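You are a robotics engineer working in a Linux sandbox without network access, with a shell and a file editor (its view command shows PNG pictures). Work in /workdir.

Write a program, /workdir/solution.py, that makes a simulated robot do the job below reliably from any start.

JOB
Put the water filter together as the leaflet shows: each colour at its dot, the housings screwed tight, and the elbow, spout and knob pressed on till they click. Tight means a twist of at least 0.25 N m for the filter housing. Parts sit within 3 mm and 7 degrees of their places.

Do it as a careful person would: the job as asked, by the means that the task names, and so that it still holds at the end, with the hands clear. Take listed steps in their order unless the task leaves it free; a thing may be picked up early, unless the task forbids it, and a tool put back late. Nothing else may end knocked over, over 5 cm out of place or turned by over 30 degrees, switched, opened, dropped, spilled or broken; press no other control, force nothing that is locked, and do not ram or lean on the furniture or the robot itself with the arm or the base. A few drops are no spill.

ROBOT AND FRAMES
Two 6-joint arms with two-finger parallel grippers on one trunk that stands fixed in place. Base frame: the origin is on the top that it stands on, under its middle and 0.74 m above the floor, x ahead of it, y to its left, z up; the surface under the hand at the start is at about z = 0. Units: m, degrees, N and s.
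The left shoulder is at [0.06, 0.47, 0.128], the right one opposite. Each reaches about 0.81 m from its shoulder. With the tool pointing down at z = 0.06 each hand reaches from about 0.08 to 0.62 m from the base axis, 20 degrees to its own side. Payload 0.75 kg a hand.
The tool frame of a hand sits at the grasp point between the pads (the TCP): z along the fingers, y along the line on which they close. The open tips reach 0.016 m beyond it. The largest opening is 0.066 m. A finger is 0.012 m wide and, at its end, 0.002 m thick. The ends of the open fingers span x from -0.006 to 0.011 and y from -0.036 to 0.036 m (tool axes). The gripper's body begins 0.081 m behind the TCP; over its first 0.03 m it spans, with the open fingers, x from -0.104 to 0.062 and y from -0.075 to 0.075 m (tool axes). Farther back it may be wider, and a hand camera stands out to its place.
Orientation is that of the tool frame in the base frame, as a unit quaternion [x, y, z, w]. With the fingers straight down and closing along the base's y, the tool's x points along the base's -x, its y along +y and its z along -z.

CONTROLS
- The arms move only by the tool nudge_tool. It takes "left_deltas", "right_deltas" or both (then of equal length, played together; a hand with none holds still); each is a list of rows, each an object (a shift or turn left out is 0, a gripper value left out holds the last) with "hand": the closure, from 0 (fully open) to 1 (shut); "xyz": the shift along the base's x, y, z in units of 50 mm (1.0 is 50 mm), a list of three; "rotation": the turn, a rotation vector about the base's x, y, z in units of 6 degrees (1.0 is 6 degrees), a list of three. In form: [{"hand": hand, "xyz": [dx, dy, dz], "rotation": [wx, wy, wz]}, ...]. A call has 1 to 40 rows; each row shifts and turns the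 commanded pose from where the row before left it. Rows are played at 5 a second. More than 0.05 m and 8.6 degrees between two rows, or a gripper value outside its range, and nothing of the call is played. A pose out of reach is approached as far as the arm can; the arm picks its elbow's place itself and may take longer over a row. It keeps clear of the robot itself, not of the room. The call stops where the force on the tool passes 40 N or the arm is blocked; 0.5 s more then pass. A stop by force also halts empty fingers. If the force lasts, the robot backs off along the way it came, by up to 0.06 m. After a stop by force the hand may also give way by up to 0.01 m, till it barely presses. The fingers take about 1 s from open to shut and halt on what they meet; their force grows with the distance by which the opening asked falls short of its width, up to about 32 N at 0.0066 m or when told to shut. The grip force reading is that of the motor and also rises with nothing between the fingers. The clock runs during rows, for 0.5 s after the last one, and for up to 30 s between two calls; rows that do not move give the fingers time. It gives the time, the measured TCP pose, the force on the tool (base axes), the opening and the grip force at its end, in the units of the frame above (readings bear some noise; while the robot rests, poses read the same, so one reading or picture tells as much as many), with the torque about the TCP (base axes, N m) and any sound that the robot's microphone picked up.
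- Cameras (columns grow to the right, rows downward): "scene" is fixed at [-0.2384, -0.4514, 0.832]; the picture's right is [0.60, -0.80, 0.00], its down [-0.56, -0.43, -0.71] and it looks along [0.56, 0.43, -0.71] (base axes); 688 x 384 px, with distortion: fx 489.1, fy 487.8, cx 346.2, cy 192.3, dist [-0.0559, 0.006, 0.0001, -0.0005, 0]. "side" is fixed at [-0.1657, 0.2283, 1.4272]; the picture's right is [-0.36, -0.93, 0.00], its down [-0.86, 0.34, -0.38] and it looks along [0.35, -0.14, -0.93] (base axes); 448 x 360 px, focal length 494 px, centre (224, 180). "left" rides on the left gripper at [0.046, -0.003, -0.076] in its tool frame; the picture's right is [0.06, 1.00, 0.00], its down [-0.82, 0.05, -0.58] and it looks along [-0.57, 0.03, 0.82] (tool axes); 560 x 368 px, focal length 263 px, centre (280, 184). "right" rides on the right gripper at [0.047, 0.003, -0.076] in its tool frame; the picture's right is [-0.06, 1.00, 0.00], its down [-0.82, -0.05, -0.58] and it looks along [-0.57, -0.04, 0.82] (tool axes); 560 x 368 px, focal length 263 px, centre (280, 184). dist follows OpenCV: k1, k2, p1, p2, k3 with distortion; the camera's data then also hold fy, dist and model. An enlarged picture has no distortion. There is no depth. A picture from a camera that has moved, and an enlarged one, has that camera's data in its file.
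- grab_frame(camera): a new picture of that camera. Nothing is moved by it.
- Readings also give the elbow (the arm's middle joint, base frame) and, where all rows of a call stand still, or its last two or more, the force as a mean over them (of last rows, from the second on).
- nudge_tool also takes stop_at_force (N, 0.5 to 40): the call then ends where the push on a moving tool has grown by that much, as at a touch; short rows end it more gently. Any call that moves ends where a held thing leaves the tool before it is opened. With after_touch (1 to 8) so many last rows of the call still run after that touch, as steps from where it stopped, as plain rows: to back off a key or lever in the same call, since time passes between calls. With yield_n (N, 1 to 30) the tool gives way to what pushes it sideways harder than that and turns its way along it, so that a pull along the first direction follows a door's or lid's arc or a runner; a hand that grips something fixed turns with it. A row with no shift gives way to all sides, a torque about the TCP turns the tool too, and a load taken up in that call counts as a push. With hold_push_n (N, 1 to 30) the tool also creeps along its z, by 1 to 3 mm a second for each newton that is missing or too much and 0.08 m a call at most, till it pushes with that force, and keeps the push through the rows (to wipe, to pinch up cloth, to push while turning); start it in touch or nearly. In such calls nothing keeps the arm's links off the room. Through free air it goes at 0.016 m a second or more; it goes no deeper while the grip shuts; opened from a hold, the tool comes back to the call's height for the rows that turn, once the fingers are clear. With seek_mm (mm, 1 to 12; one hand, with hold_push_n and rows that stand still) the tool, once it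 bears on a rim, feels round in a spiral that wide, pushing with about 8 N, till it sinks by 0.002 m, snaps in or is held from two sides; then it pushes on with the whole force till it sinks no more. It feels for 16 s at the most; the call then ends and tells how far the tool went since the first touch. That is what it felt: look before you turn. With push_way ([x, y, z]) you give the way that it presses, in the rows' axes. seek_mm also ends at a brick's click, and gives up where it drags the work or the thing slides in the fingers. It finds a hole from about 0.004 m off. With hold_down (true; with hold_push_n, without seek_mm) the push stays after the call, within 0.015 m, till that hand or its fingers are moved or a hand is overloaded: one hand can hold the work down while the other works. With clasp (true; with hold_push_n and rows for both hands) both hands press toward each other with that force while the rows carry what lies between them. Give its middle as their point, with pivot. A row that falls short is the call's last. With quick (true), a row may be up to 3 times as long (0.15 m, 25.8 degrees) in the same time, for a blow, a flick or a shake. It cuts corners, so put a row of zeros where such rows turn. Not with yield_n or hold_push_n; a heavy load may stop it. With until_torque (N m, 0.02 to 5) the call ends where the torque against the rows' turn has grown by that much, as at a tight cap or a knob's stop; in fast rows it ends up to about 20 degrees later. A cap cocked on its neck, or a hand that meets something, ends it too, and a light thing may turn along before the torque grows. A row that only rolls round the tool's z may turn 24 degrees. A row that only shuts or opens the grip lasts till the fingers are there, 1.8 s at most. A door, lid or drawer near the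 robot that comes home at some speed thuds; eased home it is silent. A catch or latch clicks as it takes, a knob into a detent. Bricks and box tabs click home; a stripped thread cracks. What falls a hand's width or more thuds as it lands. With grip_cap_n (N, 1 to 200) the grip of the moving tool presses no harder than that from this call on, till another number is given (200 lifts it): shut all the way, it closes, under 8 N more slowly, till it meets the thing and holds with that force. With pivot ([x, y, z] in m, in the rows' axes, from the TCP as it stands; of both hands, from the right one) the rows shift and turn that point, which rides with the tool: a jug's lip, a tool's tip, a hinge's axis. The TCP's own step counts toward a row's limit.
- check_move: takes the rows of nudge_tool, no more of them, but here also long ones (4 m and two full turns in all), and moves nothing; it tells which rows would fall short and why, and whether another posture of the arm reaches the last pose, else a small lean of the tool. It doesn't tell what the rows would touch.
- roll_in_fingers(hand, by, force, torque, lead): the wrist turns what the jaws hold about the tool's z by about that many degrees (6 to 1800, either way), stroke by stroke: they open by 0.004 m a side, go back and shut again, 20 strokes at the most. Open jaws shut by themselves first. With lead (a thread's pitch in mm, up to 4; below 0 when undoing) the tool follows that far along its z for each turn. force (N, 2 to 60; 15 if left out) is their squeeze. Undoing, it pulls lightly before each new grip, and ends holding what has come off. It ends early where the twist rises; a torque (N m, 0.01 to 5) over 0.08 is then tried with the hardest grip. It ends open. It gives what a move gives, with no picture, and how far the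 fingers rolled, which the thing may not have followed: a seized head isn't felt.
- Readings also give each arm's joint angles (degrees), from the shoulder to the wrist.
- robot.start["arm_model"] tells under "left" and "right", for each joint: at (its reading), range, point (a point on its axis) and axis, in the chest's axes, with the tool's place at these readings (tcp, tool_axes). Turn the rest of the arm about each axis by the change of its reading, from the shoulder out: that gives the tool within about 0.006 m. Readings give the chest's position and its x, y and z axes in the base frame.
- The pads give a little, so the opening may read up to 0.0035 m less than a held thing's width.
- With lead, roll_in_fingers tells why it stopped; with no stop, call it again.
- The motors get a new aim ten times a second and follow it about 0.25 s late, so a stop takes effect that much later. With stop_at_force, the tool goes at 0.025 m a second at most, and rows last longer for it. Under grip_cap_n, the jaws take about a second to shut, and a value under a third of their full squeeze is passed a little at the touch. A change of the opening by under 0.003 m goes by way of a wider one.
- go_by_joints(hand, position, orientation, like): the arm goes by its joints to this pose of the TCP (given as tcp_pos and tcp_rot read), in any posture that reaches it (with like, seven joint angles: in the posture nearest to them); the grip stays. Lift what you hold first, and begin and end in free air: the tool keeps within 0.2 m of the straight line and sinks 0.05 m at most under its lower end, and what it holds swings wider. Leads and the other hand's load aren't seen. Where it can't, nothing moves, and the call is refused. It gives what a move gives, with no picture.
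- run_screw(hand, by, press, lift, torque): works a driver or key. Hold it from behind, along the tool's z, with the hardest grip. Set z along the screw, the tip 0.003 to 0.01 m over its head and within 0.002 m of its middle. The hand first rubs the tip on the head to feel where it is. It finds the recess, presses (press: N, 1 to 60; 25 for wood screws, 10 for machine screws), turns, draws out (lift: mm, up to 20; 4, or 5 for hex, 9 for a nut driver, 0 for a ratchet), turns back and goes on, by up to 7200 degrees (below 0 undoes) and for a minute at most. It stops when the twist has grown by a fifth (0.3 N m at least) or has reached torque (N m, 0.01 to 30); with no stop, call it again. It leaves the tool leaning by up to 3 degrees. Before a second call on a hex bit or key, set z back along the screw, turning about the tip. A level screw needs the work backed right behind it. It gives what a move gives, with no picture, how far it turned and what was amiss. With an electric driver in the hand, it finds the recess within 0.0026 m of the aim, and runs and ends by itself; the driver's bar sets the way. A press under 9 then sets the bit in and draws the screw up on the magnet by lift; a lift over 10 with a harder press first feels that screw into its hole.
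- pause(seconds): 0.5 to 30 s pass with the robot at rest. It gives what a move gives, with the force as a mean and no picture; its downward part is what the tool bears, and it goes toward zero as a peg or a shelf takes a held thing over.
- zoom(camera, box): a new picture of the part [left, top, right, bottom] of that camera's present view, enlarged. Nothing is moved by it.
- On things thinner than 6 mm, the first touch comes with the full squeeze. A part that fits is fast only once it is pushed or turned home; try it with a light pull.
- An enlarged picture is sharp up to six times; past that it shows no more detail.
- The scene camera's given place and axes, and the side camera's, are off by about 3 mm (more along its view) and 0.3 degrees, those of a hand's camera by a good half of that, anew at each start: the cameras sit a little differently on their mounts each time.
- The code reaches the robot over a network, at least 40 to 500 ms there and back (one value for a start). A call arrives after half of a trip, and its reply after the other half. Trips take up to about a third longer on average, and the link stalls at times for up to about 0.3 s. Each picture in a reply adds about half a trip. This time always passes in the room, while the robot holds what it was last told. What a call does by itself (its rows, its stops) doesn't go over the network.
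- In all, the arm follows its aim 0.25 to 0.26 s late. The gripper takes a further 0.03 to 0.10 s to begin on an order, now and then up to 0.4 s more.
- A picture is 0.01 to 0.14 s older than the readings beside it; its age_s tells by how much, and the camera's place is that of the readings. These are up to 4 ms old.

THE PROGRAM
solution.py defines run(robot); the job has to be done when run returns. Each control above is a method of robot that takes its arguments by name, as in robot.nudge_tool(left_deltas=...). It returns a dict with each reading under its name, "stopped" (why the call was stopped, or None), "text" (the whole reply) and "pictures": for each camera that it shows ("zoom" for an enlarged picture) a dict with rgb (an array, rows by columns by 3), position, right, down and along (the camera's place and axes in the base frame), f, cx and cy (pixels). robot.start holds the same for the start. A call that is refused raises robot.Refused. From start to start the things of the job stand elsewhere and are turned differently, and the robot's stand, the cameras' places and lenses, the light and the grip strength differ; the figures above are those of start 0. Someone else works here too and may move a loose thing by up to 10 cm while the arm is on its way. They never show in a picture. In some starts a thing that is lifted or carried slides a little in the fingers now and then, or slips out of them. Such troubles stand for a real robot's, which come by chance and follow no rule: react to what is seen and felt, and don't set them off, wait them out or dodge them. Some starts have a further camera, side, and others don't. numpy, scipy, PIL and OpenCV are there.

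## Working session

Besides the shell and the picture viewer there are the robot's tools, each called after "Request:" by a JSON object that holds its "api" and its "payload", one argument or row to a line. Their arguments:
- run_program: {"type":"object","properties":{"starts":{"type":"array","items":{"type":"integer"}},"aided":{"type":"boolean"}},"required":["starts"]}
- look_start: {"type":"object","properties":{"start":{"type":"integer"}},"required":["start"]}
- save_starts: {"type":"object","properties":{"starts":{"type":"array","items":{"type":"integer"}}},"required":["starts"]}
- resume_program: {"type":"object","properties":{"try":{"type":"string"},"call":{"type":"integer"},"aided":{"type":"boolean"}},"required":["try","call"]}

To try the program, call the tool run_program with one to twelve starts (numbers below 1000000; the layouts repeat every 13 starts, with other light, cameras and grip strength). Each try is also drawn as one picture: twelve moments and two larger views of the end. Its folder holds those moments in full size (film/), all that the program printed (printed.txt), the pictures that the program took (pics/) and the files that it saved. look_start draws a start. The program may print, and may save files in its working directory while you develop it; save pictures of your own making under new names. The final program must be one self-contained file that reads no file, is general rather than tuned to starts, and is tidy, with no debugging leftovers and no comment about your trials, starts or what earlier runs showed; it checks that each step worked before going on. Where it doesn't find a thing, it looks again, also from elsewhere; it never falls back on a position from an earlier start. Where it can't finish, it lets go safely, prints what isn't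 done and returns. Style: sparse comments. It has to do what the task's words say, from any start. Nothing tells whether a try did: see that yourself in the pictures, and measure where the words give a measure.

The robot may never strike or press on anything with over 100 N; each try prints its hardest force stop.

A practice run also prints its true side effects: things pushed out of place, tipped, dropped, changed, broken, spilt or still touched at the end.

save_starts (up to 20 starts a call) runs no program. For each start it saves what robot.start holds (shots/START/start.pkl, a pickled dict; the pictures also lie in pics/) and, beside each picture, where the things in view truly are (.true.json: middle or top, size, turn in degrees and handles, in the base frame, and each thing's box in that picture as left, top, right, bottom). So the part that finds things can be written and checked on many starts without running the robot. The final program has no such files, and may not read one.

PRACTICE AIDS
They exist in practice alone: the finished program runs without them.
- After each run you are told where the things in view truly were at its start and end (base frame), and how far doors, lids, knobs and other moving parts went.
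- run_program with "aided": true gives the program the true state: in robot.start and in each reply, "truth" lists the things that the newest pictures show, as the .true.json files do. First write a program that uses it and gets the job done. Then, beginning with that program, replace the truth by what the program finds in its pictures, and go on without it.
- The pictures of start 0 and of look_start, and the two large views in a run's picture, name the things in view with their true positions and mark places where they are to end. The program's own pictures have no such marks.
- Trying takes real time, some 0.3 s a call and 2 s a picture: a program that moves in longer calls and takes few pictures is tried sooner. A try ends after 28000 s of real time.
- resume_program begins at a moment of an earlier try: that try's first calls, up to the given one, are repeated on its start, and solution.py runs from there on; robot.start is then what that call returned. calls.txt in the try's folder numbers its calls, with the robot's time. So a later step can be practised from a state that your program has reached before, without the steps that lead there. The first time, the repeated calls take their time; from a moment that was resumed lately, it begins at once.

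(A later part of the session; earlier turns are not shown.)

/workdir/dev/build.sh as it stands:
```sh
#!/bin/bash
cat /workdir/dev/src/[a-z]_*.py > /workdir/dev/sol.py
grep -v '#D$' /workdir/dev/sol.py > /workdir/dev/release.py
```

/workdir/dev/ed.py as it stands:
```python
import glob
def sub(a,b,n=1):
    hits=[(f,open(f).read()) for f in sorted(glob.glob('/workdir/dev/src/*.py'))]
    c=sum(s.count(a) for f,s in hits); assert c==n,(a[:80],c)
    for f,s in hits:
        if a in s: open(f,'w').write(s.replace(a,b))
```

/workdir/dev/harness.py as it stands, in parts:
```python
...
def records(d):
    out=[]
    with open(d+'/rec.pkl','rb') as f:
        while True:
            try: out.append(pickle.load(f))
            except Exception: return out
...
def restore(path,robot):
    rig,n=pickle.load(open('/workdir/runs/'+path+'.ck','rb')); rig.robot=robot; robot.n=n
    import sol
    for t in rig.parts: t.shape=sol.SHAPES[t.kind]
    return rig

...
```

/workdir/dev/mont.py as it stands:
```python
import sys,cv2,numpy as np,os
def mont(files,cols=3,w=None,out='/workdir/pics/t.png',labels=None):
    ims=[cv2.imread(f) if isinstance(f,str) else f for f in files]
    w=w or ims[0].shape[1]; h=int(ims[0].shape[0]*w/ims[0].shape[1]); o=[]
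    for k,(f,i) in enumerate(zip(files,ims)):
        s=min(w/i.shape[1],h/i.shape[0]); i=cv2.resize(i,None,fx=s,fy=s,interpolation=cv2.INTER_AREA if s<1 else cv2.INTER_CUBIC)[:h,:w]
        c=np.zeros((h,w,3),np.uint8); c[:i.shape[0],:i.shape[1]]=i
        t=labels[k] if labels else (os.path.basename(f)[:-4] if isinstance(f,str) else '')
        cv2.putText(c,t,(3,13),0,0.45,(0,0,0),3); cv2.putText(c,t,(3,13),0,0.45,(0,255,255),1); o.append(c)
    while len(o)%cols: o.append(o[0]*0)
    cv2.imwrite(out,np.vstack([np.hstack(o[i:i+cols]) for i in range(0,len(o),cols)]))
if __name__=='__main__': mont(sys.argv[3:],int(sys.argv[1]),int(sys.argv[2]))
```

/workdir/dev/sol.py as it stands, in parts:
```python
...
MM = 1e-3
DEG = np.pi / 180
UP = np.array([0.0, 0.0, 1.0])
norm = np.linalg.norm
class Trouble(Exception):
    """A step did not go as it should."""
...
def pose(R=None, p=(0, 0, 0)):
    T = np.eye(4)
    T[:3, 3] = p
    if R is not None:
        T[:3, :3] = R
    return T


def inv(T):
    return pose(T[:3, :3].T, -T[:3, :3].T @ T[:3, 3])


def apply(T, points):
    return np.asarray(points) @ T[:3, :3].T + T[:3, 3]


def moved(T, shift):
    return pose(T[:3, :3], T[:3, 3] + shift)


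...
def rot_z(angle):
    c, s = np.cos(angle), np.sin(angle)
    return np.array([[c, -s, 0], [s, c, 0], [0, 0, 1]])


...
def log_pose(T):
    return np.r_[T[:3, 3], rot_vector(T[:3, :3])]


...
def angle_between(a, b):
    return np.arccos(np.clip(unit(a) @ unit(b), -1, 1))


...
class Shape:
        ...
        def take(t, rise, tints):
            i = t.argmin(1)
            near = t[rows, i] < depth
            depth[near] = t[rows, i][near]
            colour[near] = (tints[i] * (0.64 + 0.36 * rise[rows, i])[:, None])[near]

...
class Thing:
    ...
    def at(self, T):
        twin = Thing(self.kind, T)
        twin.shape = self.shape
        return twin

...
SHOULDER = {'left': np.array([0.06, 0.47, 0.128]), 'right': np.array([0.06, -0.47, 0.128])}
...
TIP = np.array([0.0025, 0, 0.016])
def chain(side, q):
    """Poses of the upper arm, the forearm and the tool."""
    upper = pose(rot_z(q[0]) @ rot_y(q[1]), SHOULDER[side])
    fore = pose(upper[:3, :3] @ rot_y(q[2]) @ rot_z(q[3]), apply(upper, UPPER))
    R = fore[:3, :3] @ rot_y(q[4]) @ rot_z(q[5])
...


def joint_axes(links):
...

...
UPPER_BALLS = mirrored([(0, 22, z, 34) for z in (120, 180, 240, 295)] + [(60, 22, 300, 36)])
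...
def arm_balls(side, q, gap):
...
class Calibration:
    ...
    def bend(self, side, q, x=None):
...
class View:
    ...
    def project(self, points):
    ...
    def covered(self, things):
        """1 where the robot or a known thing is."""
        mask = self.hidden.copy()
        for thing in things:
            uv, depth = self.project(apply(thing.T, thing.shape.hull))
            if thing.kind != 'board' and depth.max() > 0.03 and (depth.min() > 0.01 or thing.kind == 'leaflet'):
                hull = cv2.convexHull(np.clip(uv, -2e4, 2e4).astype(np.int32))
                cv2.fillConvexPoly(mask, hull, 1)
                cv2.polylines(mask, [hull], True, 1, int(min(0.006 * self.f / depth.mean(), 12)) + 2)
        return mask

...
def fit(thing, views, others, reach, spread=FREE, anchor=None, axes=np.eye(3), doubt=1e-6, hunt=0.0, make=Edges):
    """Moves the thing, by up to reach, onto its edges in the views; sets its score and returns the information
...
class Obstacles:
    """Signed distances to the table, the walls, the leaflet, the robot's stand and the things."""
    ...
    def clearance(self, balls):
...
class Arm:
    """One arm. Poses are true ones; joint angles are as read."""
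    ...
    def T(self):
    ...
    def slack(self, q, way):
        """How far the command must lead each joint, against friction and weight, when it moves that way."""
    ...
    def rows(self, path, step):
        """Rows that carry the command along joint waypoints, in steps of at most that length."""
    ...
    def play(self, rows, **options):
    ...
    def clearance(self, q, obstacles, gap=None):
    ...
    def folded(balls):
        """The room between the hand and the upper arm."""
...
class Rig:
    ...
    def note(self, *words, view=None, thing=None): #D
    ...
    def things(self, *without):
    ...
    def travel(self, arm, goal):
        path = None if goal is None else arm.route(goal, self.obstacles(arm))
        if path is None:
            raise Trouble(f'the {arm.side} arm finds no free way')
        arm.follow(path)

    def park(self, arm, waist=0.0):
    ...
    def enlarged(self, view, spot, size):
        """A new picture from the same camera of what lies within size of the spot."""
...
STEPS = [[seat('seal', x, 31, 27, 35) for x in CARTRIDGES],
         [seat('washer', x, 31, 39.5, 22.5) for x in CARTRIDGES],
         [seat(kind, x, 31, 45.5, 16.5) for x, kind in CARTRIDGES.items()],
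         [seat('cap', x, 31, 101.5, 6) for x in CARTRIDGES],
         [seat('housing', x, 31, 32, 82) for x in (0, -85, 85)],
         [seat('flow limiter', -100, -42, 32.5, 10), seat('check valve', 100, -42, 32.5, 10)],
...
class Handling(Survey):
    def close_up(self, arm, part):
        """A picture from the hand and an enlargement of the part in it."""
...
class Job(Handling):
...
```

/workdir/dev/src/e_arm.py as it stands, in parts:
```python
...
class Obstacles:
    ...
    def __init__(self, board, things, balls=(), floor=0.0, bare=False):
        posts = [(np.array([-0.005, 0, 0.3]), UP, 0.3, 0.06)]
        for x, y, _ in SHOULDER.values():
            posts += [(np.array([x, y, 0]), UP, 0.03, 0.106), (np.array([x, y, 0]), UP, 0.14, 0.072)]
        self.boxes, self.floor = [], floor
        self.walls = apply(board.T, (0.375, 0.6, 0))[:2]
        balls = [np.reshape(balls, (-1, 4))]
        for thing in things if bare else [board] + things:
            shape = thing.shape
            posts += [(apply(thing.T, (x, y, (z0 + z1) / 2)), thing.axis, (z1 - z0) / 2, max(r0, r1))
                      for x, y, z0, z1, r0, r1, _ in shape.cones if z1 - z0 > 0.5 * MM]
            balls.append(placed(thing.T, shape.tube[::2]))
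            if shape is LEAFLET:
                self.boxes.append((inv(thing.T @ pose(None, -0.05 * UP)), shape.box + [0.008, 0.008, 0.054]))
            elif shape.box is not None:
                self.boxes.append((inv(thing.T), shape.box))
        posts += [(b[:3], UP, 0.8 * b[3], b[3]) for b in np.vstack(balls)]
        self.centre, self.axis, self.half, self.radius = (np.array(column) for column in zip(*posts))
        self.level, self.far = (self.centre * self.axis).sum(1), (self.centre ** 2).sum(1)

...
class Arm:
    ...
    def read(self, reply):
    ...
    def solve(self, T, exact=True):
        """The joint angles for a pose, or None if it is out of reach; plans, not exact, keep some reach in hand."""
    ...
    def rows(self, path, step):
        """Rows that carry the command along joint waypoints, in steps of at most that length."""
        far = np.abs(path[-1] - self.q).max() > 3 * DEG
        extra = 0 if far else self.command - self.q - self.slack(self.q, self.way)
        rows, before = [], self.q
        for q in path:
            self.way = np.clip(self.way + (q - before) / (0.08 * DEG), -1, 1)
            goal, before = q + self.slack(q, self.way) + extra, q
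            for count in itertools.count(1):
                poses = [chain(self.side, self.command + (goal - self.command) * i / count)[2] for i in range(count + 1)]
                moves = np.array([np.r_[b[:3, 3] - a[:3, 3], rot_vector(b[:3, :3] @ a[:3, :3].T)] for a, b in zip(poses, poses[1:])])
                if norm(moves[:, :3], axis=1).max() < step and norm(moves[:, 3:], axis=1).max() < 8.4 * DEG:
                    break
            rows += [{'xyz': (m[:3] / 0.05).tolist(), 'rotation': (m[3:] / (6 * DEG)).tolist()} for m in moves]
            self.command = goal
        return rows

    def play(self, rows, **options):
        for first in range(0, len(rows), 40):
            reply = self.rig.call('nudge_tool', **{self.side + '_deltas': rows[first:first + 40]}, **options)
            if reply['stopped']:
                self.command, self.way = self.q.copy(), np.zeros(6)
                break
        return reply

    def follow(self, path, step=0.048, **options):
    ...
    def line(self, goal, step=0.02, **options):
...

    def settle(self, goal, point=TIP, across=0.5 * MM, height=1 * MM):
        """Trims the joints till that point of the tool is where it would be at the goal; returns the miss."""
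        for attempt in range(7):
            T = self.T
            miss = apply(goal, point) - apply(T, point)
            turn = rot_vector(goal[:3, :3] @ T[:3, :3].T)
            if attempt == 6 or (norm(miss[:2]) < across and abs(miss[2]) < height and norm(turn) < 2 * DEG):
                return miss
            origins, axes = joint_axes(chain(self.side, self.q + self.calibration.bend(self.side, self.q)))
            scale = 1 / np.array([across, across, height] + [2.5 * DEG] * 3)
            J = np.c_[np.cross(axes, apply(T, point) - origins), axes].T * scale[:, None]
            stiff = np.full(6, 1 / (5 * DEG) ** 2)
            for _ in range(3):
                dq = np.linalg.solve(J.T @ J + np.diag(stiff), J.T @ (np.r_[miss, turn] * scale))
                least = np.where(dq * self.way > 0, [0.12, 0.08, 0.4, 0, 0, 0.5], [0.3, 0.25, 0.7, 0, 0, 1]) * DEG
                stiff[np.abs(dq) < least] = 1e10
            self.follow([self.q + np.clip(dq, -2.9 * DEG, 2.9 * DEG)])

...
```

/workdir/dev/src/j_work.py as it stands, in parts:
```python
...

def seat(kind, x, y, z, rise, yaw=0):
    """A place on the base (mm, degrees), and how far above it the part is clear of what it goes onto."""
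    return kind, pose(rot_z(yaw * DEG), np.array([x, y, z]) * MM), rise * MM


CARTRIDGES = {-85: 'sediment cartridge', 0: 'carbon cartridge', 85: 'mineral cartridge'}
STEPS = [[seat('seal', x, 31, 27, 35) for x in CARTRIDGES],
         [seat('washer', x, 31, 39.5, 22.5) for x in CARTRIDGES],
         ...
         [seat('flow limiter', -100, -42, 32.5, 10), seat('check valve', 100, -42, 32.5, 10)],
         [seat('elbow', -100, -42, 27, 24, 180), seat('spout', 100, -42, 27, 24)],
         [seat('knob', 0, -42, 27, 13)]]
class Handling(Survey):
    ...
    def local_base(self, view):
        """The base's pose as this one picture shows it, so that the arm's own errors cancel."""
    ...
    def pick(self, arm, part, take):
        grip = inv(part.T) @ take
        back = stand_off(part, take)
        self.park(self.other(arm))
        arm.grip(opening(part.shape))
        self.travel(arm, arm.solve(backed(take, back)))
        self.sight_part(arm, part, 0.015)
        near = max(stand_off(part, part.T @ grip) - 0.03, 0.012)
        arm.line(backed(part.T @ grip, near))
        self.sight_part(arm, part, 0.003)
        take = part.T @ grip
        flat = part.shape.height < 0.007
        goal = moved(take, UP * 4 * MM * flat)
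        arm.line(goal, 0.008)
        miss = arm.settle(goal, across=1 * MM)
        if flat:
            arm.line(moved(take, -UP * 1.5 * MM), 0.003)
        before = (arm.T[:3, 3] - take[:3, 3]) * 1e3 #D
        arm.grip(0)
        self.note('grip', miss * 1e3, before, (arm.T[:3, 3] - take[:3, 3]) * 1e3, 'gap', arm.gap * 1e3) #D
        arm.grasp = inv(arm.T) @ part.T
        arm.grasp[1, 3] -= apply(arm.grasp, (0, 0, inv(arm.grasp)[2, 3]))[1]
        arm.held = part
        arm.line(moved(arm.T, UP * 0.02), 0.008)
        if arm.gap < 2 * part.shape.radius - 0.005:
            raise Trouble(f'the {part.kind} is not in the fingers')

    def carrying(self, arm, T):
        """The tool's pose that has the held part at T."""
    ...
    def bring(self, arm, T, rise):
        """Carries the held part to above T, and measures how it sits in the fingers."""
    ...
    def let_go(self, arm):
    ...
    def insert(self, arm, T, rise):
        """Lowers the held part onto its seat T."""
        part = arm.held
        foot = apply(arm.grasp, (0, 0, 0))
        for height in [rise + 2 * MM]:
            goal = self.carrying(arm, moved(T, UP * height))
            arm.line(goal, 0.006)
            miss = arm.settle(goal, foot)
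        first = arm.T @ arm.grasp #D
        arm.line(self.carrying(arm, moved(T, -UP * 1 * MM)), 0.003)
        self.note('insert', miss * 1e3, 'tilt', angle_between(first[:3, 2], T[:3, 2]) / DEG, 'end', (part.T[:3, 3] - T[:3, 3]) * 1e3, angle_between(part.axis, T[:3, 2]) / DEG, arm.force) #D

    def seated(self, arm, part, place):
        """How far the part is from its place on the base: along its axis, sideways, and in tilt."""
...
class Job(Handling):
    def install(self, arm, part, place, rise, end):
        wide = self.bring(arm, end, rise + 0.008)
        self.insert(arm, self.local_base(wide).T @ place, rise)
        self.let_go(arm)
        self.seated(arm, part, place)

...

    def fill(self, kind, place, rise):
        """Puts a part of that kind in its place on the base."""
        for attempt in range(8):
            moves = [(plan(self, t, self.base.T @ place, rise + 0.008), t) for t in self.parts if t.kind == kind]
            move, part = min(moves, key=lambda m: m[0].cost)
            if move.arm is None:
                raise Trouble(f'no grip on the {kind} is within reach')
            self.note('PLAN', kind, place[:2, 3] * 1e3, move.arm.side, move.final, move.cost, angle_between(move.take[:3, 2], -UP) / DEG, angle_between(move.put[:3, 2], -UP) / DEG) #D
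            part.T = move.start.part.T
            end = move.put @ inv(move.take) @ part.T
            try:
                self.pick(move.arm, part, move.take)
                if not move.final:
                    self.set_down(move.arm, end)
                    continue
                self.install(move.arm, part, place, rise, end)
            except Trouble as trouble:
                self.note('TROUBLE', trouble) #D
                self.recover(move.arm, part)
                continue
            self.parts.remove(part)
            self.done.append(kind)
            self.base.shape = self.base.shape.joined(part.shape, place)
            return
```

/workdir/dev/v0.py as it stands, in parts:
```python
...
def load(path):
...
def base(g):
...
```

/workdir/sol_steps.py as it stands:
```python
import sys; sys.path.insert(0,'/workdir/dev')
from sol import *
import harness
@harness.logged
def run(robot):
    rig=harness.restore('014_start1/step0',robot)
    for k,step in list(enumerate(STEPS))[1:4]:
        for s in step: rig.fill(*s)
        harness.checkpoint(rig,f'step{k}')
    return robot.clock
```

```bash
cd /workdir/dev; python3 - <<'EOF'
from sol import *
import pickle
np.set_printoptions(suppress=True,linewidth=220,precision=1)
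o=pickle.load(open('/workdir/runs/019_start1/cm.pkl','rb'))
bad=np.array([not t.startswith('every') for *_,t in o]); F=np.array([x[1] for x in o])*1e3; C=np.array([x[2] for x in o])*1e3; Q=np.array([x[0] for x in o])/DEG
m=np.minimum(F,C)
for lo in range(-10,50,6): s=(m>=lo)&(m<lo+6); print(lo,s.sum(),bad[s].sum())
for i in np.argsort(-m):
    if bad[i] and m[i]>8: print(round(F[i]),round(C[i]),Q[i],o[i][3].split('short by')[1][:26])
q=np.array([-0.9, -27.0, 158.6, -35.8, 42.9, -96.0])*DEG
for qq in (q,np.array([3.0, -34.9, 154.0, -26.9, 55.7, -103.3])*DEG):
    b=arm_balls('left',qq,.05); ob=Obstacles(Thing('board',pose(None,(.36,0,0))),[],floor=-1); ob.walls=ob.walls+9
    print(Arm.folded(b)*1e3, ob.clearance(b[len(UPPER_BALLS):]).min()*1e3)
for lo in range(130,170,4): s=(Q[:,2]>=lo)&(Q[:,2]<lo+4); print('elbow',lo,s.sum(),bad[s].sum())
EOF
```

```text
-10 16 11
-4 32 13
2 34 16
8 22 8
14 32 8
20 39 5
26 40 1
32 33 2
38 38 0
44 44 0
116 34 [ 47.2 -11.1 142.2 -20.   82.  155. ]  0.015 m and 6.0 degrees; 
144 32 [ 41.  -25.7 147.1  -8.9  70.1 -33.1]  0.011 m and 3.0 degrees; 
121 29 [-47.6 -24.3 144.7  14.9  77.9  34.8]  0.007 m and 2.0 degrees; 
134 25 [ -1.1 -24.9 148.2   8.6  71.6  25.7]  0.008 m and 1.0 degrees; 
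142 25 [-16.6 -27.2 152.    2.6  58.5  32.8]  0.005 m and 1.0 degrees; 
103 23 [ -71.    -2.3  142.9   25.9   77.9 -156.4]  0.006 m and 2.0 degrees; 
138 22 [ -0.1 -20.7 153.9  -1.   47.3 125.3]  0.006 m and 2.0 degrees; 
136 21 [-40.5 -28.7 149.8  -6.2  62.2 122.7]  0.006 m and 2.0 degrees; 
105 19 [ 50.8 -10.7 143.9 -22.5  90.3 158. ]  0.005 m and 2.0 degrees; 
119 19 [-73.8 -21.8 145.9  15.4  80.5  27.6]  0.014 m and 5.0 degrees; 
87 19 [ -50.7  -18.3  146.6   11.4   73.4 -157.5]  0.024 m and 7.0 degrees; 
132 18 [ -26.3  -18.6  152.2   17.7   54.2 -125.2]  0.005 m and 1.0 degrees; 
109 16 [-75.5 -33.  148.2  11.7  73.9  48.1]  0.005 m and 2.0 degrees; 
127 15 [-51.1 -16.5 147.9  15.   74.9  23.4]  0.034 m and 10.0 degrees;
128 15 [ -5.  -13.5 150.9 -37.9  77.1 145.2]  0.005 m and 2.0 degrees; 
135 14 [-70.7 -28.9 150.9  -9.2  69.2 -34. ]  0.023 m and 2.0 degrees; 
116 13 [ 39.    1.5 142.1 -23.5  78.8 160.9]  0.013 m and 5.0 degrees; 
120 12 [-75.8 -23.6 160.1 -28.6  39.7 -90.3]  0.015 m and 2.0 degrees; 
117 11 [  1.7 -29.9 149.2  10.6  75.1  32.5]  0.024 m and 3.0 degrees; 
115 10 [ -7.3 -33.  152.4   5.3  63.5  56.9]  0.015 m and 3.0 degrees; 
111 10 [ 45.6 -17.3 149.  -28.3  84.7 149.6]  0.012 m and 5.0 degrees; 
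131 9 [-56.2 -32.7 152.8  -1.   60.4 -61.3]  0.018 m and 0.0 degrees; 
140 9 [-35.7 -22.2 152.9 -16.4  57.6 -52.9]  0.023 m and 2.0 degrees; 
117 9 [ -2.8 -38.8 151.5   2.2  66.5 -69.1]  0.009 m and 2.0 degrees; 
124.55075393551925 15.188743077721815
136.95376487452867 19.329290368134522
elbow 130 11 0
elbow 134 21 0
elbow 138 22 0
elbow 142 65 6
elbow 146 67 14
elbow 150 60 21
elbow 154 35 12
elbow 158 18 6
elbow 162 12 5
elbow 166 1 0
```

```bash
cd /workdir/dev; python3 - <<'EOF'
from sol import *
import pickle
from scipy.optimize import differential_evolution as de
np.set_printoptions(suppress=True,linewidth=220,precision=3)
o=pickle.load(open('/workdir/runs/019_start1/cm.pkl','rb'))
bad=np.array([not t.startswith('every') for *_,t in o])
B=np.array([arm_balls('left',x[0],.066)[len(UPPER_BALLS):] for x in o]); B[:,:,:2]-=SHOULDER['left'][:2]
def cyl(R,H,sq=False):
    r=(norm(np.maximum(np.abs(B[...,:2])-R,0),axis=2)+np.minimum(np.abs(B[...,:2]).max(2)-R,0)) if sq else norm(B[...,:2],axis=2)-R; h=B[...,2]-H
    return (np.where((h>0)&(r>0),np.hypot(h,r),np.maximum(h,r))-B[...,3]).min(1)
for name,f in (('2cyl',lambda p:np.minimum(cyl(*p[:2]),cyl(*p[2:]))),('box+cyl',lambda p:np.minimum(cyl(*p[:2],True),cyl(*p[2:])))):
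    r=de(lambda p:np.log1p(np.exp(np.where(bad,1,-1)*f(p)/.003)).dot(np.where(bad,2,1)),[(.05,.2),(0,.12),(.03,.15),(.05,.25)],seed=0,maxiter=60)
    d=f(r.x); print(name,r.x,r.fun,'bad max',np.sort(d[bad])[-5:],'good min',np.sort(d[~bad])[:12], (d[~bad]<.005).sum())
EOF
```

```text
2cyl [0.067 0.12  0.113 0.081] 61.32587626139129 bad max [0.001 0.002 0.002 0.003 0.02 ] good min [-0.009 -0.006 -0.005 -0.005 -0.004 -0.003 -0.003 -0.002 -0.001 -0.001 -0.001 -0.   ] 32
box+cyl [0.089 0.072 0.108 0.088] 64.13376761362508 bad max [-0.001  0.     0.002  0.003  0.028] good min [-0.008 -0.007 -0.007 -0.003 -0.003 -0.003 -0.002 -0.002 -0.002 -0.001 -0.001 -0.   ] 30
```

```bash
cd /workdir/dev; python3 - <<'EOF'
import harness
R=harness.records('/workdir/runs/015_start1')
for i in (202,205,209): print({k:v for k,v in R[i][2].items() if not k.startswith(('left_','right_','chest')) and k not in('pictures','text')}, '\n', R[i][2]['text'].split('chest axes')[1][55:])
import collections,glob
c=collections.Counter(k for d in glob.glob('/workdir/runs/01[1-5]*') for n,a,r in harness.records(d) for k in r if not k.startswith(('left_','right_','chest')))
print(c)
EOF
```

```text
{'stopped': None, 'clock': 357.7, "left joints allow a turn about the tool's z of": [70.0, -280.0]} 
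 
{'stopped': None, 'clock': 359.1, "left joints allow a turn about the tool's z of": [20.0, -40.0]} 
 
{'stopped': None, 'clock': 361.6, 'left hand out of reach, approached as far as the arm can': "row 1 (row 1: the arm would meet the robot's body; short by 0.013 m and 1.0 degrees)", "left joints allow a turn about the tool's z of": [0.0, -30.0]} 
 
Counter({'stopped': 557, 'text': 557, 'pictures': 557, 'clock': 341, "left joints allow a turn about the tool's z of": 279, 'taken': 103, "right joints allow a turn about the tool's z of": 60, '3.35 times; it has an f, cx and cy of its own': 32, 'left hand out of reach, approached as far as the arm can': 8, 'arm_model': 5, '2.95 times; it has an f, cx and cy of its own': 4, '2.03 times; it has an f, cx and cy of its own': 3, '2.04 times; it has an f, cx and cy of its own': 3, '2.33 times; it has an f, cx and cy of its own': 3, '3.78 times; it has an f, cx and cy of its own': 3, '2.83 times; it has an f, cx and cy of its own': 3, '2.89 times; it has an f, cx and cy of its own': 3, '2.96 times; it has an f, cx and cy of its own': 3, '2.91 times; it has an f, cx and cy of its own': 3, '2.45 times; it has an f, cx and cy of its own': 2, '1.80 times; it has an f, cx and cy of its own': 2, '2.36 times; it has an f, cx and cy of its own': 2, '1.77 times; it has an f, cx and cy of its own': 2, '2.90 times; it has an f, cx and cy of its own': 2, '2.00 times; it has an f, cx and cy of its own': 2, '2.80 times; it has an f, cx and cy of its own': 2, '2.38 times; it has an f, cx and cy of its own': 1, '2.47 times; it has an f, cx and cy of its own': 1, '1.81 times; it has an f, cx and cy of its own': 1, '2.42 times; it has an f, cx and cy of its own': 1, '2.59 times; it has an f, cx and cy of its own': 1, '3.24 times; it has an f, cx and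 cy of its own': 1, '1.97 times; it has an f, cx and cy of its own': 1, '3.13 times; it has an f, cx and cy of its own': 1, '3.75 times; it has an f, cx and cy of its own': 1, '3.10 times; it has an f, cx and cy of its own': 1, '2.78 times; it has an f, cx and cy of its own': 1, '2.94 times; it has an f, cx and cy of its own': 1, '3.32 times; it has an f, cx and cy of its own': 1, '3.69 times; it has an f, cx and cy of its own': 1, '2.49 times; it has an f, cx and cy of its own': 1, 'stopped in row 5 (left hand)': 1, '5.92 times; it has an f, cx and cy of its own': 1, '4.27 times; it has an f, cx and cy of its own': 1, 'stopped in row 3 (left hand)': 1, '3.80 times; it has an f, cx and cy of its own': 1, '3.14 times; it has an f, cx and cy of its own': 1, '2.73 times; it has an f, cx and cy of its own': 1, '3.61 times; it has an f, cx and cy of its own': 1, '3.76 times; it has an f, cx and cy of its own': 1, '3.11 times; it has an f, cx and cy of its own': 1, '3.67 times; it has an f, cx and cy of its own': 1, '3.15 times; it has an f, cx and cy of its own': 1, '3.59 times; it has an f, cx and cy of its own': 1, '1.74 times; it has an f, cx and cy of its own': 1, '1.59 times; it has an f, cx and cy of its own': 1, '2.06 times; it has an f, cx and cy of its own': 1, '2.11 times; it has an f, cx and cy of its own': 1, '1.75 times; it has an f, cx and cy of its own': 1, 'heard': 1, 'stopped in row 8 (left hand)': 1, '2.81 times; it has an f, cx and cy of its own': 1, '3.48 times; it has an f, cx and cy of its own': 1, '2.17 times; it has an f, cx and cy of its own': 1, '1.79 times; it has an f, cx and cy of its own': 1, '2.14 times; it has an f, cx and cy of its own': 1, '3.39 times; it has an f, cx and cy of its own': 1, '2.35 times; it has an f, cx and cy of its own': 1,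 '2.46 times; it has an f, cx and cy of its own': 1, '2.43 times; it has an f, cx and cy of its own': 1})
```

```bash
cd /workdir/dev
python3 - <<'EOF'
from ed import sub
sub("int(min(0.006 * self.f / depth.mean(), 12)) + 2)","int(min(0.006 * self.f / depth.max(), 12)) + 2)")
sub("UP, 0.03, 0.106)","UP, 0.082, 0.113)")
sub('''            if reply['stopped']:
                self.command, self.way = self.q.copy(), np.zeros(6)
                break
        return reply
''','''            astray = np.abs(log_pose(inv(self.reading) @ chain(self.side, self.command)[2]) / [1, 1, 1, 3, 3, 3]).max()
            if reply['stopped'] or (astray > 0.02 and norm(self.force) < 11):
                self.command, self.way = self.q.copy(), np.zeros(6)
                reply['stopped'] = reply['stopped'] or 'it fell short'
                break
        return reply
''')
sub('''    def settle(self, goal''','''    def plumb(self, drop, point=TIP, **options):
        """Lowers that point of the tool by shoulder and wrist alone, as the other joints would stick and jump."""
        q, path, joints = self.q, [], [1, 3, 4]
        start = apply(self.T, point)
        for depth in np.linspace(0, drop, int(abs(drop) / 0.004) + 2)[1:]:
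            links = chain(self.side, q + self.calibration.bend(self.side, q))
            origins, axes = joint_axes(links)
            here = apply(links[2], point)
            J = np.cross(axes, here - origins)[joints].T
            q = q.copy()
            q[joints] += np.linalg.solve(J.T @ J + 1e-5 * np.eye(3), J.T @ (start - depth * UP - here))
            path.append(q)
        return self.follow(path, 0.008, **options)

    def settle(self, goal''')
sub("far = np.abs(path[-1] - self.q).max() > 3 * DEG","far = np.abs(path[-1] - self.q)[[0, 2, 5]].max() > 3 * DEG")
sub("        arm.follow(path)\n","        arm.follow(path, 0.03 if arm.held else 0.048)\n")
sub("            arm.line(moved(take, -UP * 1.5 * MM), 0.003)\n","            arm.plumb(arm.T[2, 3] - take[2, 3] + 1.5 * MM)\n")
sub('''        for height in [rise + 2 * MM]:
            goal = self.carrying(arm, moved(T, UP * height))
            arm.line(goal, 0.006)
            miss = arm.settle(goal, foot)
        first = arm.T @ arm.grasp #D
        arm.line(self.carrying(arm, moved(T, -UP * 1 * MM)), 0.003)
''','''        goal = self.carrying(arm, moved(T, UP * (rise + 3.5 * MM)))
        if norm(goal[:3, 3] - arm.T[:3, 3]) > 0.012 or angle_between(goal[:3, 2], arm.T[:3, 2]) > 2 * DEG:
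            arm.line(moved(goal, UP * 2 * MM), 0.006)
        n0 = self.robot.n #D
        miss = arm.settle(goal, foot, height=2 * MM)
        first = arm.T @ arm.grasp #D
        self.note('settled', self.robot.n - n0, miss * 1e3) #D
        arm.plumb(part.T[2, 3] - T[2, 3] + 2 * MM, foot)
''')
sub("seat('seal', x, 31, 27, 35)","seat('seal', x, 31, 27, 12.5, 35)")
sub('''def seat(kind, x, y, z, rise, yaw=0):
    """A place on the base (mm, degrees), and how far above it the part is clear of what it goes onto."""
    return kind, pose(rot_z(yaw * DEG), np.array([x, y, z]) * MM), rise * MM
''','''class Seat:
    """A part's place on the base (mm, degrees); it meets its guide at entry above that, and is free of all at rise."""

    def __init__(self, kind, x, y, z, entry, rise=0, yaw=0):
        self.kind, self.place = kind, pose(rot_z(yaw * DEG), np.array([x, y, z]) * MM)
        self.entry, self.rise = entry * MM, (max(entry, rise) + 9) * MM
''')
s=open('src/j_work.py').read()
s=s.replace("seat('","Seat('").replace("seat(kind","Seat(kind").replace("24, 180)","24, yaw=180)")
s=s.replace('''def install(self, arm, part, place, rise, end):
        wide = self.bring(arm, end, rise + 0.008)
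        self.insert(arm, self.local_base(wide).T @ place, rise)
        self.let_go(arm)
        self.seated(arm, part, place)''','''def install(self, arm, part, seat, end):
        wide = self.bring(arm, end, seat.rise)
        self.insert(arm, self.local_base(wide).T @ seat.place, seat.entry)
        self.let_go(arm)
        self.seated(arm, part, seat.place)''')
s=s.replace('''def fill(self, kind, place, rise):
        """Puts a part of that kind in its place on the base."""
''','''def fill(self, seat):
        """Puts a part in that seat."""
        kind, place = seat.kind, seat.place
''').replace("self.base.T @ place, rise + 0.008)","self.base.T @ place, seat.rise)").replace("self.install(move.arm, part, place, rise, end)","self.install(move.arm, part, seat, end)")
open('src/j_work.py','w').write(s)
EOF
./build.sh; sed 's/rig.fill(\*s)/rig.fill(s)/' ../sol_steps.py > ../solution.py
```

```text
(no output)
```

Request:
{"api": "resume_program", "payload": {
  "try": "014_start1",
  "call": 186
}}

```text
start 1: the program ran to its end; ended at 242 s after 60 calls; force stops 0; side effects: none; picture: runs/020_start1/film.png
truly, at the start (base frame, m): filter base middle [0.405, 0.015, 0.043], turned -90.0 degrees; housing seal middle [0.157, 0.114, 0.003], turned 165.0 degrees; cartridge washer middle [0.493, 0.211, 0.015], turned 81.0 degrees; sediment cartridge middle [0.502, 0.307, 0.043], turned -86.0 degrees; cartridge cap middle [0.122, -0.162, 0.006], turned 111.0 degrees; housing seal middle [0.261, 0.208, 0.015], turned -63.0 degrees; cartridge washer middle [0.416, 0.292, 0.015], turned -12.0 degrees; carbon cartridge middle [0.43, 0.396, 0.043], turned -85.0 degrees; cartridge cap middle [0.346, -0.473, 0.006], turned 174.0 degrees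; housing seal middle [0.274, 0.11, 0.015], turned -153.0 degrees; cartridge washer middle [0.102, 0.226, 0.003], turned 176.0 degrees; mineral cartridge middle [0.17, 0.209, 0.031], turned -23.0 degrees; cartridge cap middle [0.529, -0.349, 0.013], turned 129.0 degrees; flow limiter middle [0.202, -0.027, 0.009], turned -26.0 degrees; check valve middle [0.235, -0.239, 0.021], turned -54.0 degrees; filter housing middle [0.45, -0.175, 0.057], turned -90.0 degrees
truly, at the end (base frame, m): filter base middle [0.405, 0.015, 0.043], turned -90.0 degrees; housing seal middle [0.435, -0.069, 0.041], turned 47.0 degrees; cartridge washer middle [0.437, 0.014, 0.072], turned 74.0 degrees; sediment cartridge middle [0.502, 0.307, 0.043], turned -86.0 degrees; cartridge cap middle [0.122, -0.162, 0.006], turned 111.0 degrees; housing seal middle [0.435, 0.101, 0.041], turned -61.0 degrees; cartridge washer middle [0.436, 0.099, 0.072], turned -35.0 degrees; carbon cartridge middle [0.43, 0.396, 0.043], turned -85.0 degrees; cartridge cap middle [0.346, -0.473, 0.006], turned 174.0 degrees; housing seal middle [0.435, 0.015, 0.041], turned -152.0 degrees; cartridge washer middle [0.102, 0.226, 0.003], turned 176.0 degrees; mineral cartridge middle [0.17, 0.209, 0.031], turned -23.0 degrees; cartridge cap middle [0.529, -0.349, 0.013], turned 129.0 degrees; flow limiter middle [0.202, -0.027, 0.009], turned -26.0 degrees; check valve middle [0.235, -0.239, 0.021], turned -54.0 degrees; filter housing middle [0.45, -0.175, 0.057], turned -90.0 degrees
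, line 1700, in recover
    self.search(part.centre)
    ~~~~~~~~~~~^^^^^^^^^^^^^
  File "/workdir/dev/sol.py", line 1358, in search
    self.park(arm)
    ~~~~~~~~~^^^^^
  File "/workdir/dev/sol.py", line 993, in park
    self.travel(arm, goal)
    ~~~~~~~~~~~^^^^^^^^^^^
  File "/workdir/dev/sol.py", line 988, in travel
    arm.follow(path, 0.03 if arm.held else 0.048)
    ~~~~~~~~~~^^^^^^^^^^^^^^^^^^^^^^^^^^^^^^^^^^^
  File "/workdir/dev/sol.py", line 803, in follow
    raise Trouble(f"the {self.side} arm was stopped: {reply['stopped']}")
sol.Trouble: the left arm was stopped: it fell short
 cpu 2
```

```bash
cd /workdir; grep -vE ' (base|sight) ' runs/020_start1/out.txt | cut -c1-130
```

```text
186@0 PLAN washer [-85.,31.] left True 0.13 0.10 0.00
203@198 grip [-1.3,0.9,2.1] [0.49,-0.069,-1.119] [0.881,-0.613,-1.19] gap 29.00
207@202[3] held washer 0.48 [-0.6,0.1,-0.1] [0.268,0.113,-0.012]
213@207 settled 6 [-0.4,1.3,-2.3]
214@210 insert [-0.4,1.3,-2.3] tilt 0.91 end [1.3,-2.2,16.5] 0.36 [-4.6,5.7,15.5]
218@212[6] seated washer 0.00 [-0.,0.,0.] [-0.,-0.,0.]
218@212 PLAN washer [0.,31.] left True 0.27 8.03 8.00
228@220 grip [0.269,-0.368,0.088] [1.397,-0.654,0.553] [1.48,-1.047,0.135] gap 28.70
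232@224[9] held washer 0.56 [-0.5,-0.1,0.2] [-0.2,-0.5,-0.1]
236@228 settled 4 [0.247,0.254,0.362]
237@230 insert [0.247,0.254,0.362] tilt 0.60 end [1.6,-2.3,17.5] 0.55 [-3.8,5.1,15.3]
239@233 TROUBLE the left arm was stopped: it fell short
Traceback (most recent call last):
  File "/workdir/dev/sol.py", line 1730, in fill
    self.install(move.arm, part, seat, end)
    ~~~~~~~~~~~~^^^^^^^^^^^^^^^^^^^^^^^^^^^
  File "/workdir/dev/sol.py", line 1690, in install
    self.let_go(arm)
    ~~~~~~~~~~~^^^^^
  File "/workdir/dev/sol.py", line 1656, in let_go
    arm.line(backed(arm.T, stand_off(part, arm.T)), 0.01)
    ~~~~~~~~^^^^^^^^^^^^^^^^^^^^^^^^^^^^^^^^^^^^^^^^^^^^^
  File "/workdir/dev/sol.py", line 814, in line
    return self.follow(path, **options)
           ~~~~~~~~~~~^^^^^^^^^^^^^^^^^
  File "/workdir/dev/sol.py", line 803, in follow
    raise Trouble(f"the {self.side} arm was stopped: {reply['stopped']}")
sol.Trouble: the left arm was stopped: it fell short

During handling of the above exception, another exception occurred:

Traceback (most recent call last):
  File "/workdir/dev/harness.py", line 39, in run
    try: res=main(Rec(robot))
             ~~~~^^^^^^^^^^^^
  File "solution.py", line 8, in run
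    for s in step: rig.fill(s)
                   ~~~~~~~~^^^
  File "/workdir/dev/sol.py", line 1733, in fill
    self.recover(move.arm, part)
    ~~~~~~~~~~~~^^^^^^^^^^^^^^^^
  File "/workdir/dev/sol.py", line 1700, in recover
    self.search(part.centre)
    ~~~~~~~~~~~^^^^^^^^^^^^^
  File "/workdir/dev/sol.py", line 1358, in search
    self.park(arm)
    ~~~~~~~~~^^^^^
  File "/workdir/dev/sol.py", line 993, in park
    self.travel(arm, goal)
    ~~~~~~~~~~~^^^^^^^^^^^
  File "/workdir/dev/sol.py", line 988, in travel
    arm.follow(path, 0.03 if arm.held else 0.048)
    ~~~~~~~~~~^^^^^^^^^^^^^^^^^^^^^^^^^^^^^^^^^^^
  File "/workdir/dev/sol.py", line 803, in follow
    raise Trouble(f"the {self.side} arm was stopped: {reply['stopped']}")
sol.Trouble: the left arm was stopped: it fell short
```

```bash
cd /workdir/dev; python3 - <<'EOF'
from ed import sub
sub('''        far = np.abs(path[-1] - self.q)[[0, 2, 5]].max() > 3 * DEG
        extra = 0 if far else self.command - self.q - self.slack(self.q, self.way)
''','''        extra = np.clip(self.command - self.q - self.slack(self.q, self.way), -1.2 * DEG, 1.2 * DEG)
        extra *= np.abs(path[-1] - self.q) < [1.5 * DEG] * 3 + [4 * DEG] * 3 if False else np.abs(path[-1] - self.q) < np.array([1.5, 1.5, 1.5, 4, 4, 4]) * DEG
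''')
sub("extra *= np.abs(path[-1] - self.q) < [1.5 * DEG] * 3 + [4 * DEG] * 3 if False else np.abs","extra *= np.abs")
sub('''            astray = np.abs(log_pose(inv(self.reading) @ chain(self.side, self.command)[2]) / [1, 1, 1, 3, 3, 3]).max()
            if reply['stopped'] or (astray > 0.02 and norm(self.force) < 11):
                self.command, self.way = self.q.copy(), np.zeros(6)
                reply['stopped'] = reply['stopped'] or 'it fell short'
                break
        return reply
''','''            if reply['stopped']:
                self.command, self.way = self.q.copy(), np.zeros(6)
                break
        return reply
''')
sub('''        reply = self.play(self.rows(path, step), **options)
        if reply['stopped'] and 'stop_at_force' not in options:
            raise Trouble(f"the {self.side} arm was stopped: {reply['stopped']}")
        return reply
''','''        for waypoints in (path, path[-1:]):
            reply = self.play(self.rows(waypoints, step), **options)
            if reply['stopped'] and 'stop_at_force' not in options:
                raise Trouble(f"the {self.side} arm was stopped: {reply['stopped']}")
            lag = log_pose(inv(self.reading) @ chain(self.side, self.command)[2])
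            if norm(self.force) > 11 or (norm(lag[:3]) < 0.022 and norm(lag[3:]) < 4 * DEG):
                return reply
            self.command, self.way = self.q.copy(), np.zeros(6)
        raise Trouble(f'the {self.side} arm falls short')
''')
EOF
./build.sh; cat > ../solution.py <<'EOF'
import sys; sys.path.insert(0,'/workdir/dev')
from sol import *
import harness
class Done(Exception): pass
def insert(self,arm,T,rise):
    part=arm.held; foot=apply(arm.grasp,(0,0,0))
    goal=self.carrying(arm,moved(T,UP*(rise+3.5*MM)))
    miss=arm.settle(goal,foot,height=2*MM)
    for k in range(6):
        wide,close=self.close_up(arm,part)
        seen=part.at(part.T); fit(seen,[close],self.things(part),.002,[.003]*3+[.1]*3)
        b=self.base.at(self.base.T); fit(b,[close],self.things(self.base),.002,[.002]*3+[.002]*3)
        self.note('step',(part.T[:3,3]-T[:3,3])*1e3,arm.force,'part',(seen.T[:3,3]-part.T[:3,3])*1e3,angle_between(seen.axis,UP)/DEG,'base',(b.T[:3,3]-self.base.T[:3,3])*1e3,view=close,thing=b)
        v=self.enlarged(self.fixed['scene'],T[:3,3]+UP*.02,.01); uv=v.project(T[:3,3]+UP*.022)[0].astype(int)
        cv2.imwrite(f's{k}.png',v.rgb[uv[1]-45:uv[1]+45,uv[0]-68:uv[0]+68,::-1])
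        arm.plumb(.0025,foot)
    raise Done
@harness.logged
def run(robot):
    rig=harness.restore('014_start1/step0',robot); Job.insert=insert
    try: rig.fill(STEPS[1][0])
    except Done: pass
    return robot.clock
EOF
```

```text
(no output)
```

Request:
{"api": "resume_program", "payload": {
  "try": "014_start1",
  "call": 186
}}

```text
start 1: the program ran to its end; ended at 211 s after 45 calls; force stops 0; side effects: wf washer1 is still touched; picture: runs/021_start1/film.png
truly, at the start (base frame, m): filter base middle [0.405, 0.015, 0.043], turned -90.0 degrees; housing seal middle [0.157, 0.114, 0.003], turned 165.0 degrees; cartridge washer middle [0.493, 0.211, 0.015], turned 81.0 degrees; sediment cartridge middle [0.502, 0.307, 0.043], turned -86.0 degrees; cartridge cap middle [0.122, -0.162, 0.006], turned 111.0 degrees; housing seal middle [0.261, 0.208, 0.015], turned -63.0 degrees; cartridge washer middle [0.416, 0.292, 0.015], turned -12.0 degrees; carbon cartridge middle [0.43, 0.396, 0.043], turned -85.0 degrees; cartridge cap middle [0.346, -0.473, 0.006], turned 174.0 degrees; housing seal middle [0.274, 0.11, 0.015], turned -153.0 degrees; cartridge washer middle [0.102, 0.226, 0.003], turned 176.0 degrees; mineral cartridge middle [0.17, 0.209, 0.031], turned -23.0 degrees; cartridge cap middle [0.529, -0.349, 0.013], turned 129.0 degrees; flow limiter middle [0.202, -0.027, 0.009], turned -26.0 degrees; check valve middle [0.235, -0.239, 0.021], turned -54.0 degrees; filter housing middle [0.45, -0.175, 0.057], turned -90.0 degrees
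truly, at the end (base frame, m): filter base middle [0.405, 0.015, 0.043], turned -90.0 degrees; housing seal middle [0.435, -0.069, 0.041], turned 47.0 degrees; cartridge washer middle [0.493, 0.211, 0.015], turned 81.0 degrees; sediment cartridge middle [0.502, 0.307, 0.043], turned -86.0 degrees; cartridge cap middle [0.122, -0.162, 0.006], turned 111.0 degrees; housing seal middle [0.435, 0.101, 0.041], turned -61.0 degrees; cartridge washer middle [0.435, 0.1, 0.068], turned -33.0 degrees; carbon cartridge middle [0.43, 0.396, 0.043], turned -85.0 degrees; cartridge cap middle [0.346, -0.473, 0.006], turned 174.0 degrees; housing seal middle [0.435, 0.016, 0.041], turned -152.0 degrees; cartridge washer middle [0.102, 0.226, 0.003], turned 176.0 degrees; mineral cartridge middle [0.17, 0.209, 0.031], turned -23.0 degrees; cartridge cap middle [0.529, -0.349, 0.013], turned 129.0 degrees; flow limiter middle [0.202, -0.027, 0.009], turned -26.0 degrees; check valve middle [0.235, -0.239, 0.021], turned -54.0 degrees; filter housing middle [0.45, -0.175, 0.057], turned -90.0 degrees
211.1 cpu 1
```

```bash
cd /workdir/runs/021_start1; cut -c1-150 out.txt; python3 /workdir/dev/mont.py 6 320 fits/*step.jpg s?.png
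```

```text
186@0 PLAN washer [-85.,31.] left True 0.13 0.10 0.00
191@189[1] sight washer 0.29 [-0.4,0.,0.8] z 12.84 tilt 0.15
194@190[2] sight washer 0.35 [-0.1,0.1,-0.3] z 12.58 tilt 0.53
197@194 grip [0.583,-0.1,0.584] [-1.6,0.7,-2.1] [-1.3,1.6,-1.7] gap 28.70
201@198[3] held washer 0.48 [-0.3,-0.1,0.7] [0.2,0.4,-0.]
201@198[4] base 0.52 1.22 [0.216,0.08,0.192] [0.406,0.016,-1.576]
209@203[5] step [-0.1,-0.8,28.5] [3.7,-4.3,-0.6] part [0.237,-0.052,0.014] 0.14 base [0.434,-0.059,-0.735]
213@205[6] step [-0.6,-0.4,26.8] [0.8,-0.8,1.4] part [-0.,0.3,-0.1] 0.45 base [0.356,0.18,-0.415]
217@206[7] step [-0.4,-0.7,25.2] [1.,-0.7,1.5] part [0.,-0.1,0.] 0.47 base [0.1,0.1,-0.7]
221@207[8] step [-0.9,-0.5,21.] [-1.3,1.,-0.6] part [0.2,-0.2,0.1] 0.66 base [0.1,-0.,-0.2]
225@209[9] step [-0.7,-0.1,18.4] [-2.,2.2,0.7] part [-0.4,-0.,0.5] 1.73 base [0.1,-0.4,-0.6]
229@210[10] step [-1.,0.3,15.8] [-1.5,0.6,1.] part [0.521,-0.501,-0.734] 0.75 base [0.256,-0.487,-0.334]
```

View /workdir/pics/t.png

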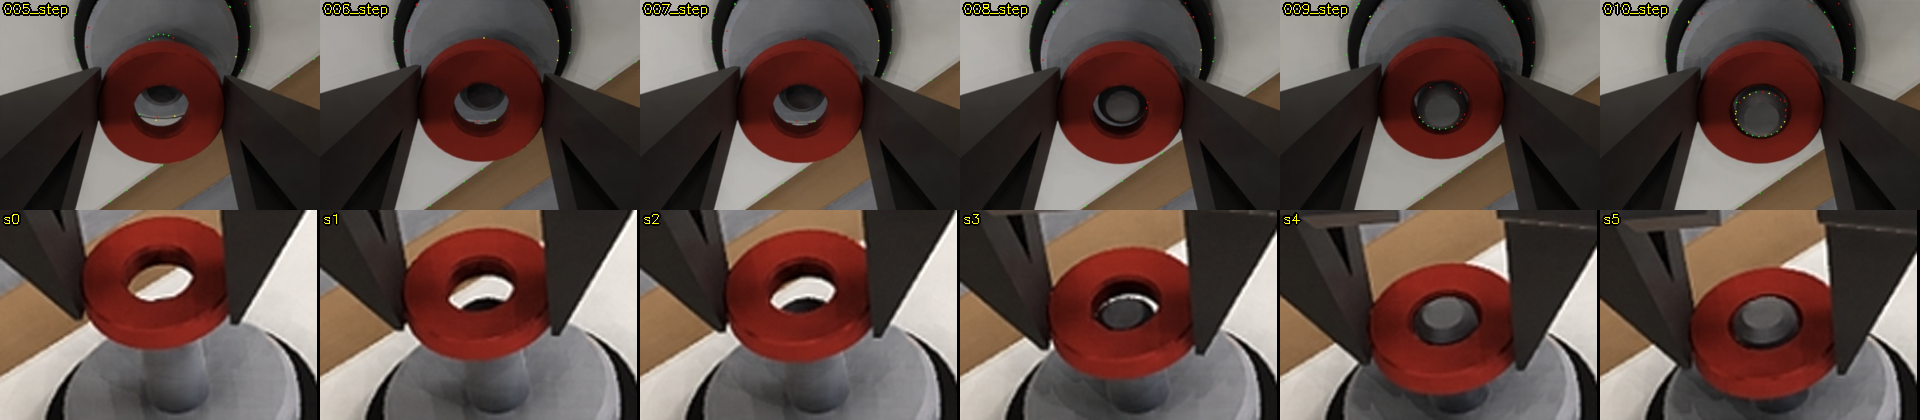

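```bash
cd /workdir/dev; python3 - <<'EOF'
from ed import sub
s=open('src/e_arm.py').read()
a=s.index("    def plumb("); b=s.index("    def settle(")
s=s[:a]+'''    def plumb(self, shift, point=TIP):
        """Shifts that point of the tool a little by shoulder and wrist alone, as the other joints would stick and jump."""
        origins, axes = joint_axes(chain(self.side, self.q + self.calibration.bend(self.side, self.q)))
        J = np.cross(axes, apply(self.T, point) - origins).T * [0, 1, 0, 1, 1, 0]
        self.follow([self.q + np.linalg.solve(J.T @ J + 1e-5 * np.eye(6), J.T @ shift)], 0.008)

    def lower(self, point, spot, step, steer=True):
        """Steps that point of the tool down to the spot, or till it bears on something; returns the height left."""
        idle = 0
        while True:
            miss = spot - apply(self.T, point)
            if miss[2] > -0.7 * MM or idle > 0.009:
                return -miss[2]
            drop = min(step, 1.5 * MM - miss[2])
            self.plumb(np.r_[0.6 * miss[:2] * (steer and norm(miss[:2]) > 0.45 * MM), -drop], point)
            idle = max(0, idle + 0.8 * drop + miss[2] - (spot - apply(self.T, point))[2] if False else idle + 0.8 * drop - ((spot - apply(self.T, point))[2] - miss[2]))
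            self.rig.note('  low', (apply(self.T, point) - spot) * 1e3, self.force) #D

'''+s[b:]
s=s.replace("idle + 0.8 * drop + miss[2] - (spot - apply(self.T, point))[2] if False else idle + 0.8 * drop - ((spot - apply(self.T, point))[2] - miss[2])","idle + 0.8 * drop + apply(self.T, point)[2] - spot[2] + miss[2]")
open('src/e_arm.py','w').write(s)
sub("            arm.plumb(arm.T[2, 3] - take[2, 3] + 1.5 * MM)\n","            arm.lower(TIP, apply(take, TIP), 0.004, steer=False)\n")
sub('''        arm.plumb(part.T[2, 3] - T[2, 3] + 2 * MM, foot)
''','''        arm.lower(foot, T[:3, 3] + UP * (rise - 2.5 * MM), 0.003)
        if part.kind != 'washer':
            arm.lower(foot, T[:3, 3] - UP * (2 + 10 * (part.kind == 'cap')) * MM, 0.005, steer=False)
''')
EOF
./build.sh; sed 's/rig.fill(\*s)/rig.fill(s)/' ../sol_steps.py > ../solution.py
```

```text
(no output)
```

Request:
{"api": "resume_program", "payload": {
  "try": "014_start1",
  "call": 186
}}

```text
start 1: the program ran to its end; ended at 788 s after 632 calls; force stops 0; side effects: none; picture: runs/022_start1/film.png
truly, at the start (base frame, m): filter base middle [0.405, 0.015, 0.043], turned -90.0 degrees; housing seal middle [0.157, 0.114, 0.003], turned 165.0 degrees; cartridge washer middle [0.493, 0.211, 0.015], turned 81.0 degrees; sediment cartridge middle [0.502, 0.307, 0.043], turned -86.0 degrees; cartridge cap middle [0.122, -0.162, 0.006], turned 111.0 degrees; housing seal middle [0.261, 0.208, 0.015], turned -63.0 degrees; cartridge washer middle [0.416, 0.292, 0.015], turned -12.0 degrees; carbon cartridge middle [0.43, 0.396, 0.043], turned -85.0 degrees; cartridge cap middle [0.346, -0.473, 0.006], turned 174.0 degrees; housing seal middle [0.274, 0.11, 0.015],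 turned -153.0 degrees; cartridge washer middle [0.102, 0.226, 0.003], turned 176.0 degrees; mineral cartridge middle [0.17, 0.209, 0.031], turned -23.0 degrees; cartridge cap middle [0.529, -0.349, 0.013], turned 129.0 degrees; flow limiter middle [0.202, -0.027, 0.009], turned -26.0 degrees; check valve middle [0.235, -0.239, 0.021], turned -54.0 degrees; filter housing middle [0.45, -0.175, 0.057], turned -90.0 degrees
truly, at the end (base frame, m): filter base middle [0.405, 0.015, 0.043], turned -90.0 degrees; housing seal middle [0.435, -0.069, 0.041], turned 47.0 degrees; cartridge washer middle [0.436, 0.015, 0.054], turned 78.0 degrees; sediment cartridge middle [0.435, 0.1, 0.088], turned -108.0 degrees; cartridge cap middle [0.436, 0.1, 0.118], turned 167.0 degrees; housing seal middle [0.435, 0.1, 0.041], turned -61.0 degrees; cartridge washer middle [0.435, 0.099, 0.054], turned -34.0 degrees; carbon cartridge middle [0.435, 0.015, 0.088], turned -124.0 degrees; cartridge cap middle [0.346, -0.473, 0.006], turned 174.0 degrees; housing seal middle [0.436, 0.015, 0.041], turned -152.0 degrees; cartridge washer middle [0.435, -0.07, 0.054], turned 124.0 degrees; mineral cartridge middle [0.395, -0.029, 0.059], turned -145.0 degrees; cartridge cap middle [0.435, -0.336, 0.018], turned 132.0 degrees; flow limiter middle [0.202, -0.027, 0.009], turned -26.0 degrees; check valve middle [0.235, -0.239, 0.021], turned -54.0 degrees; filter housing middle [0.45, -0.175, 0.057], turned -90.0 degrees
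787.7 cpu 17
```

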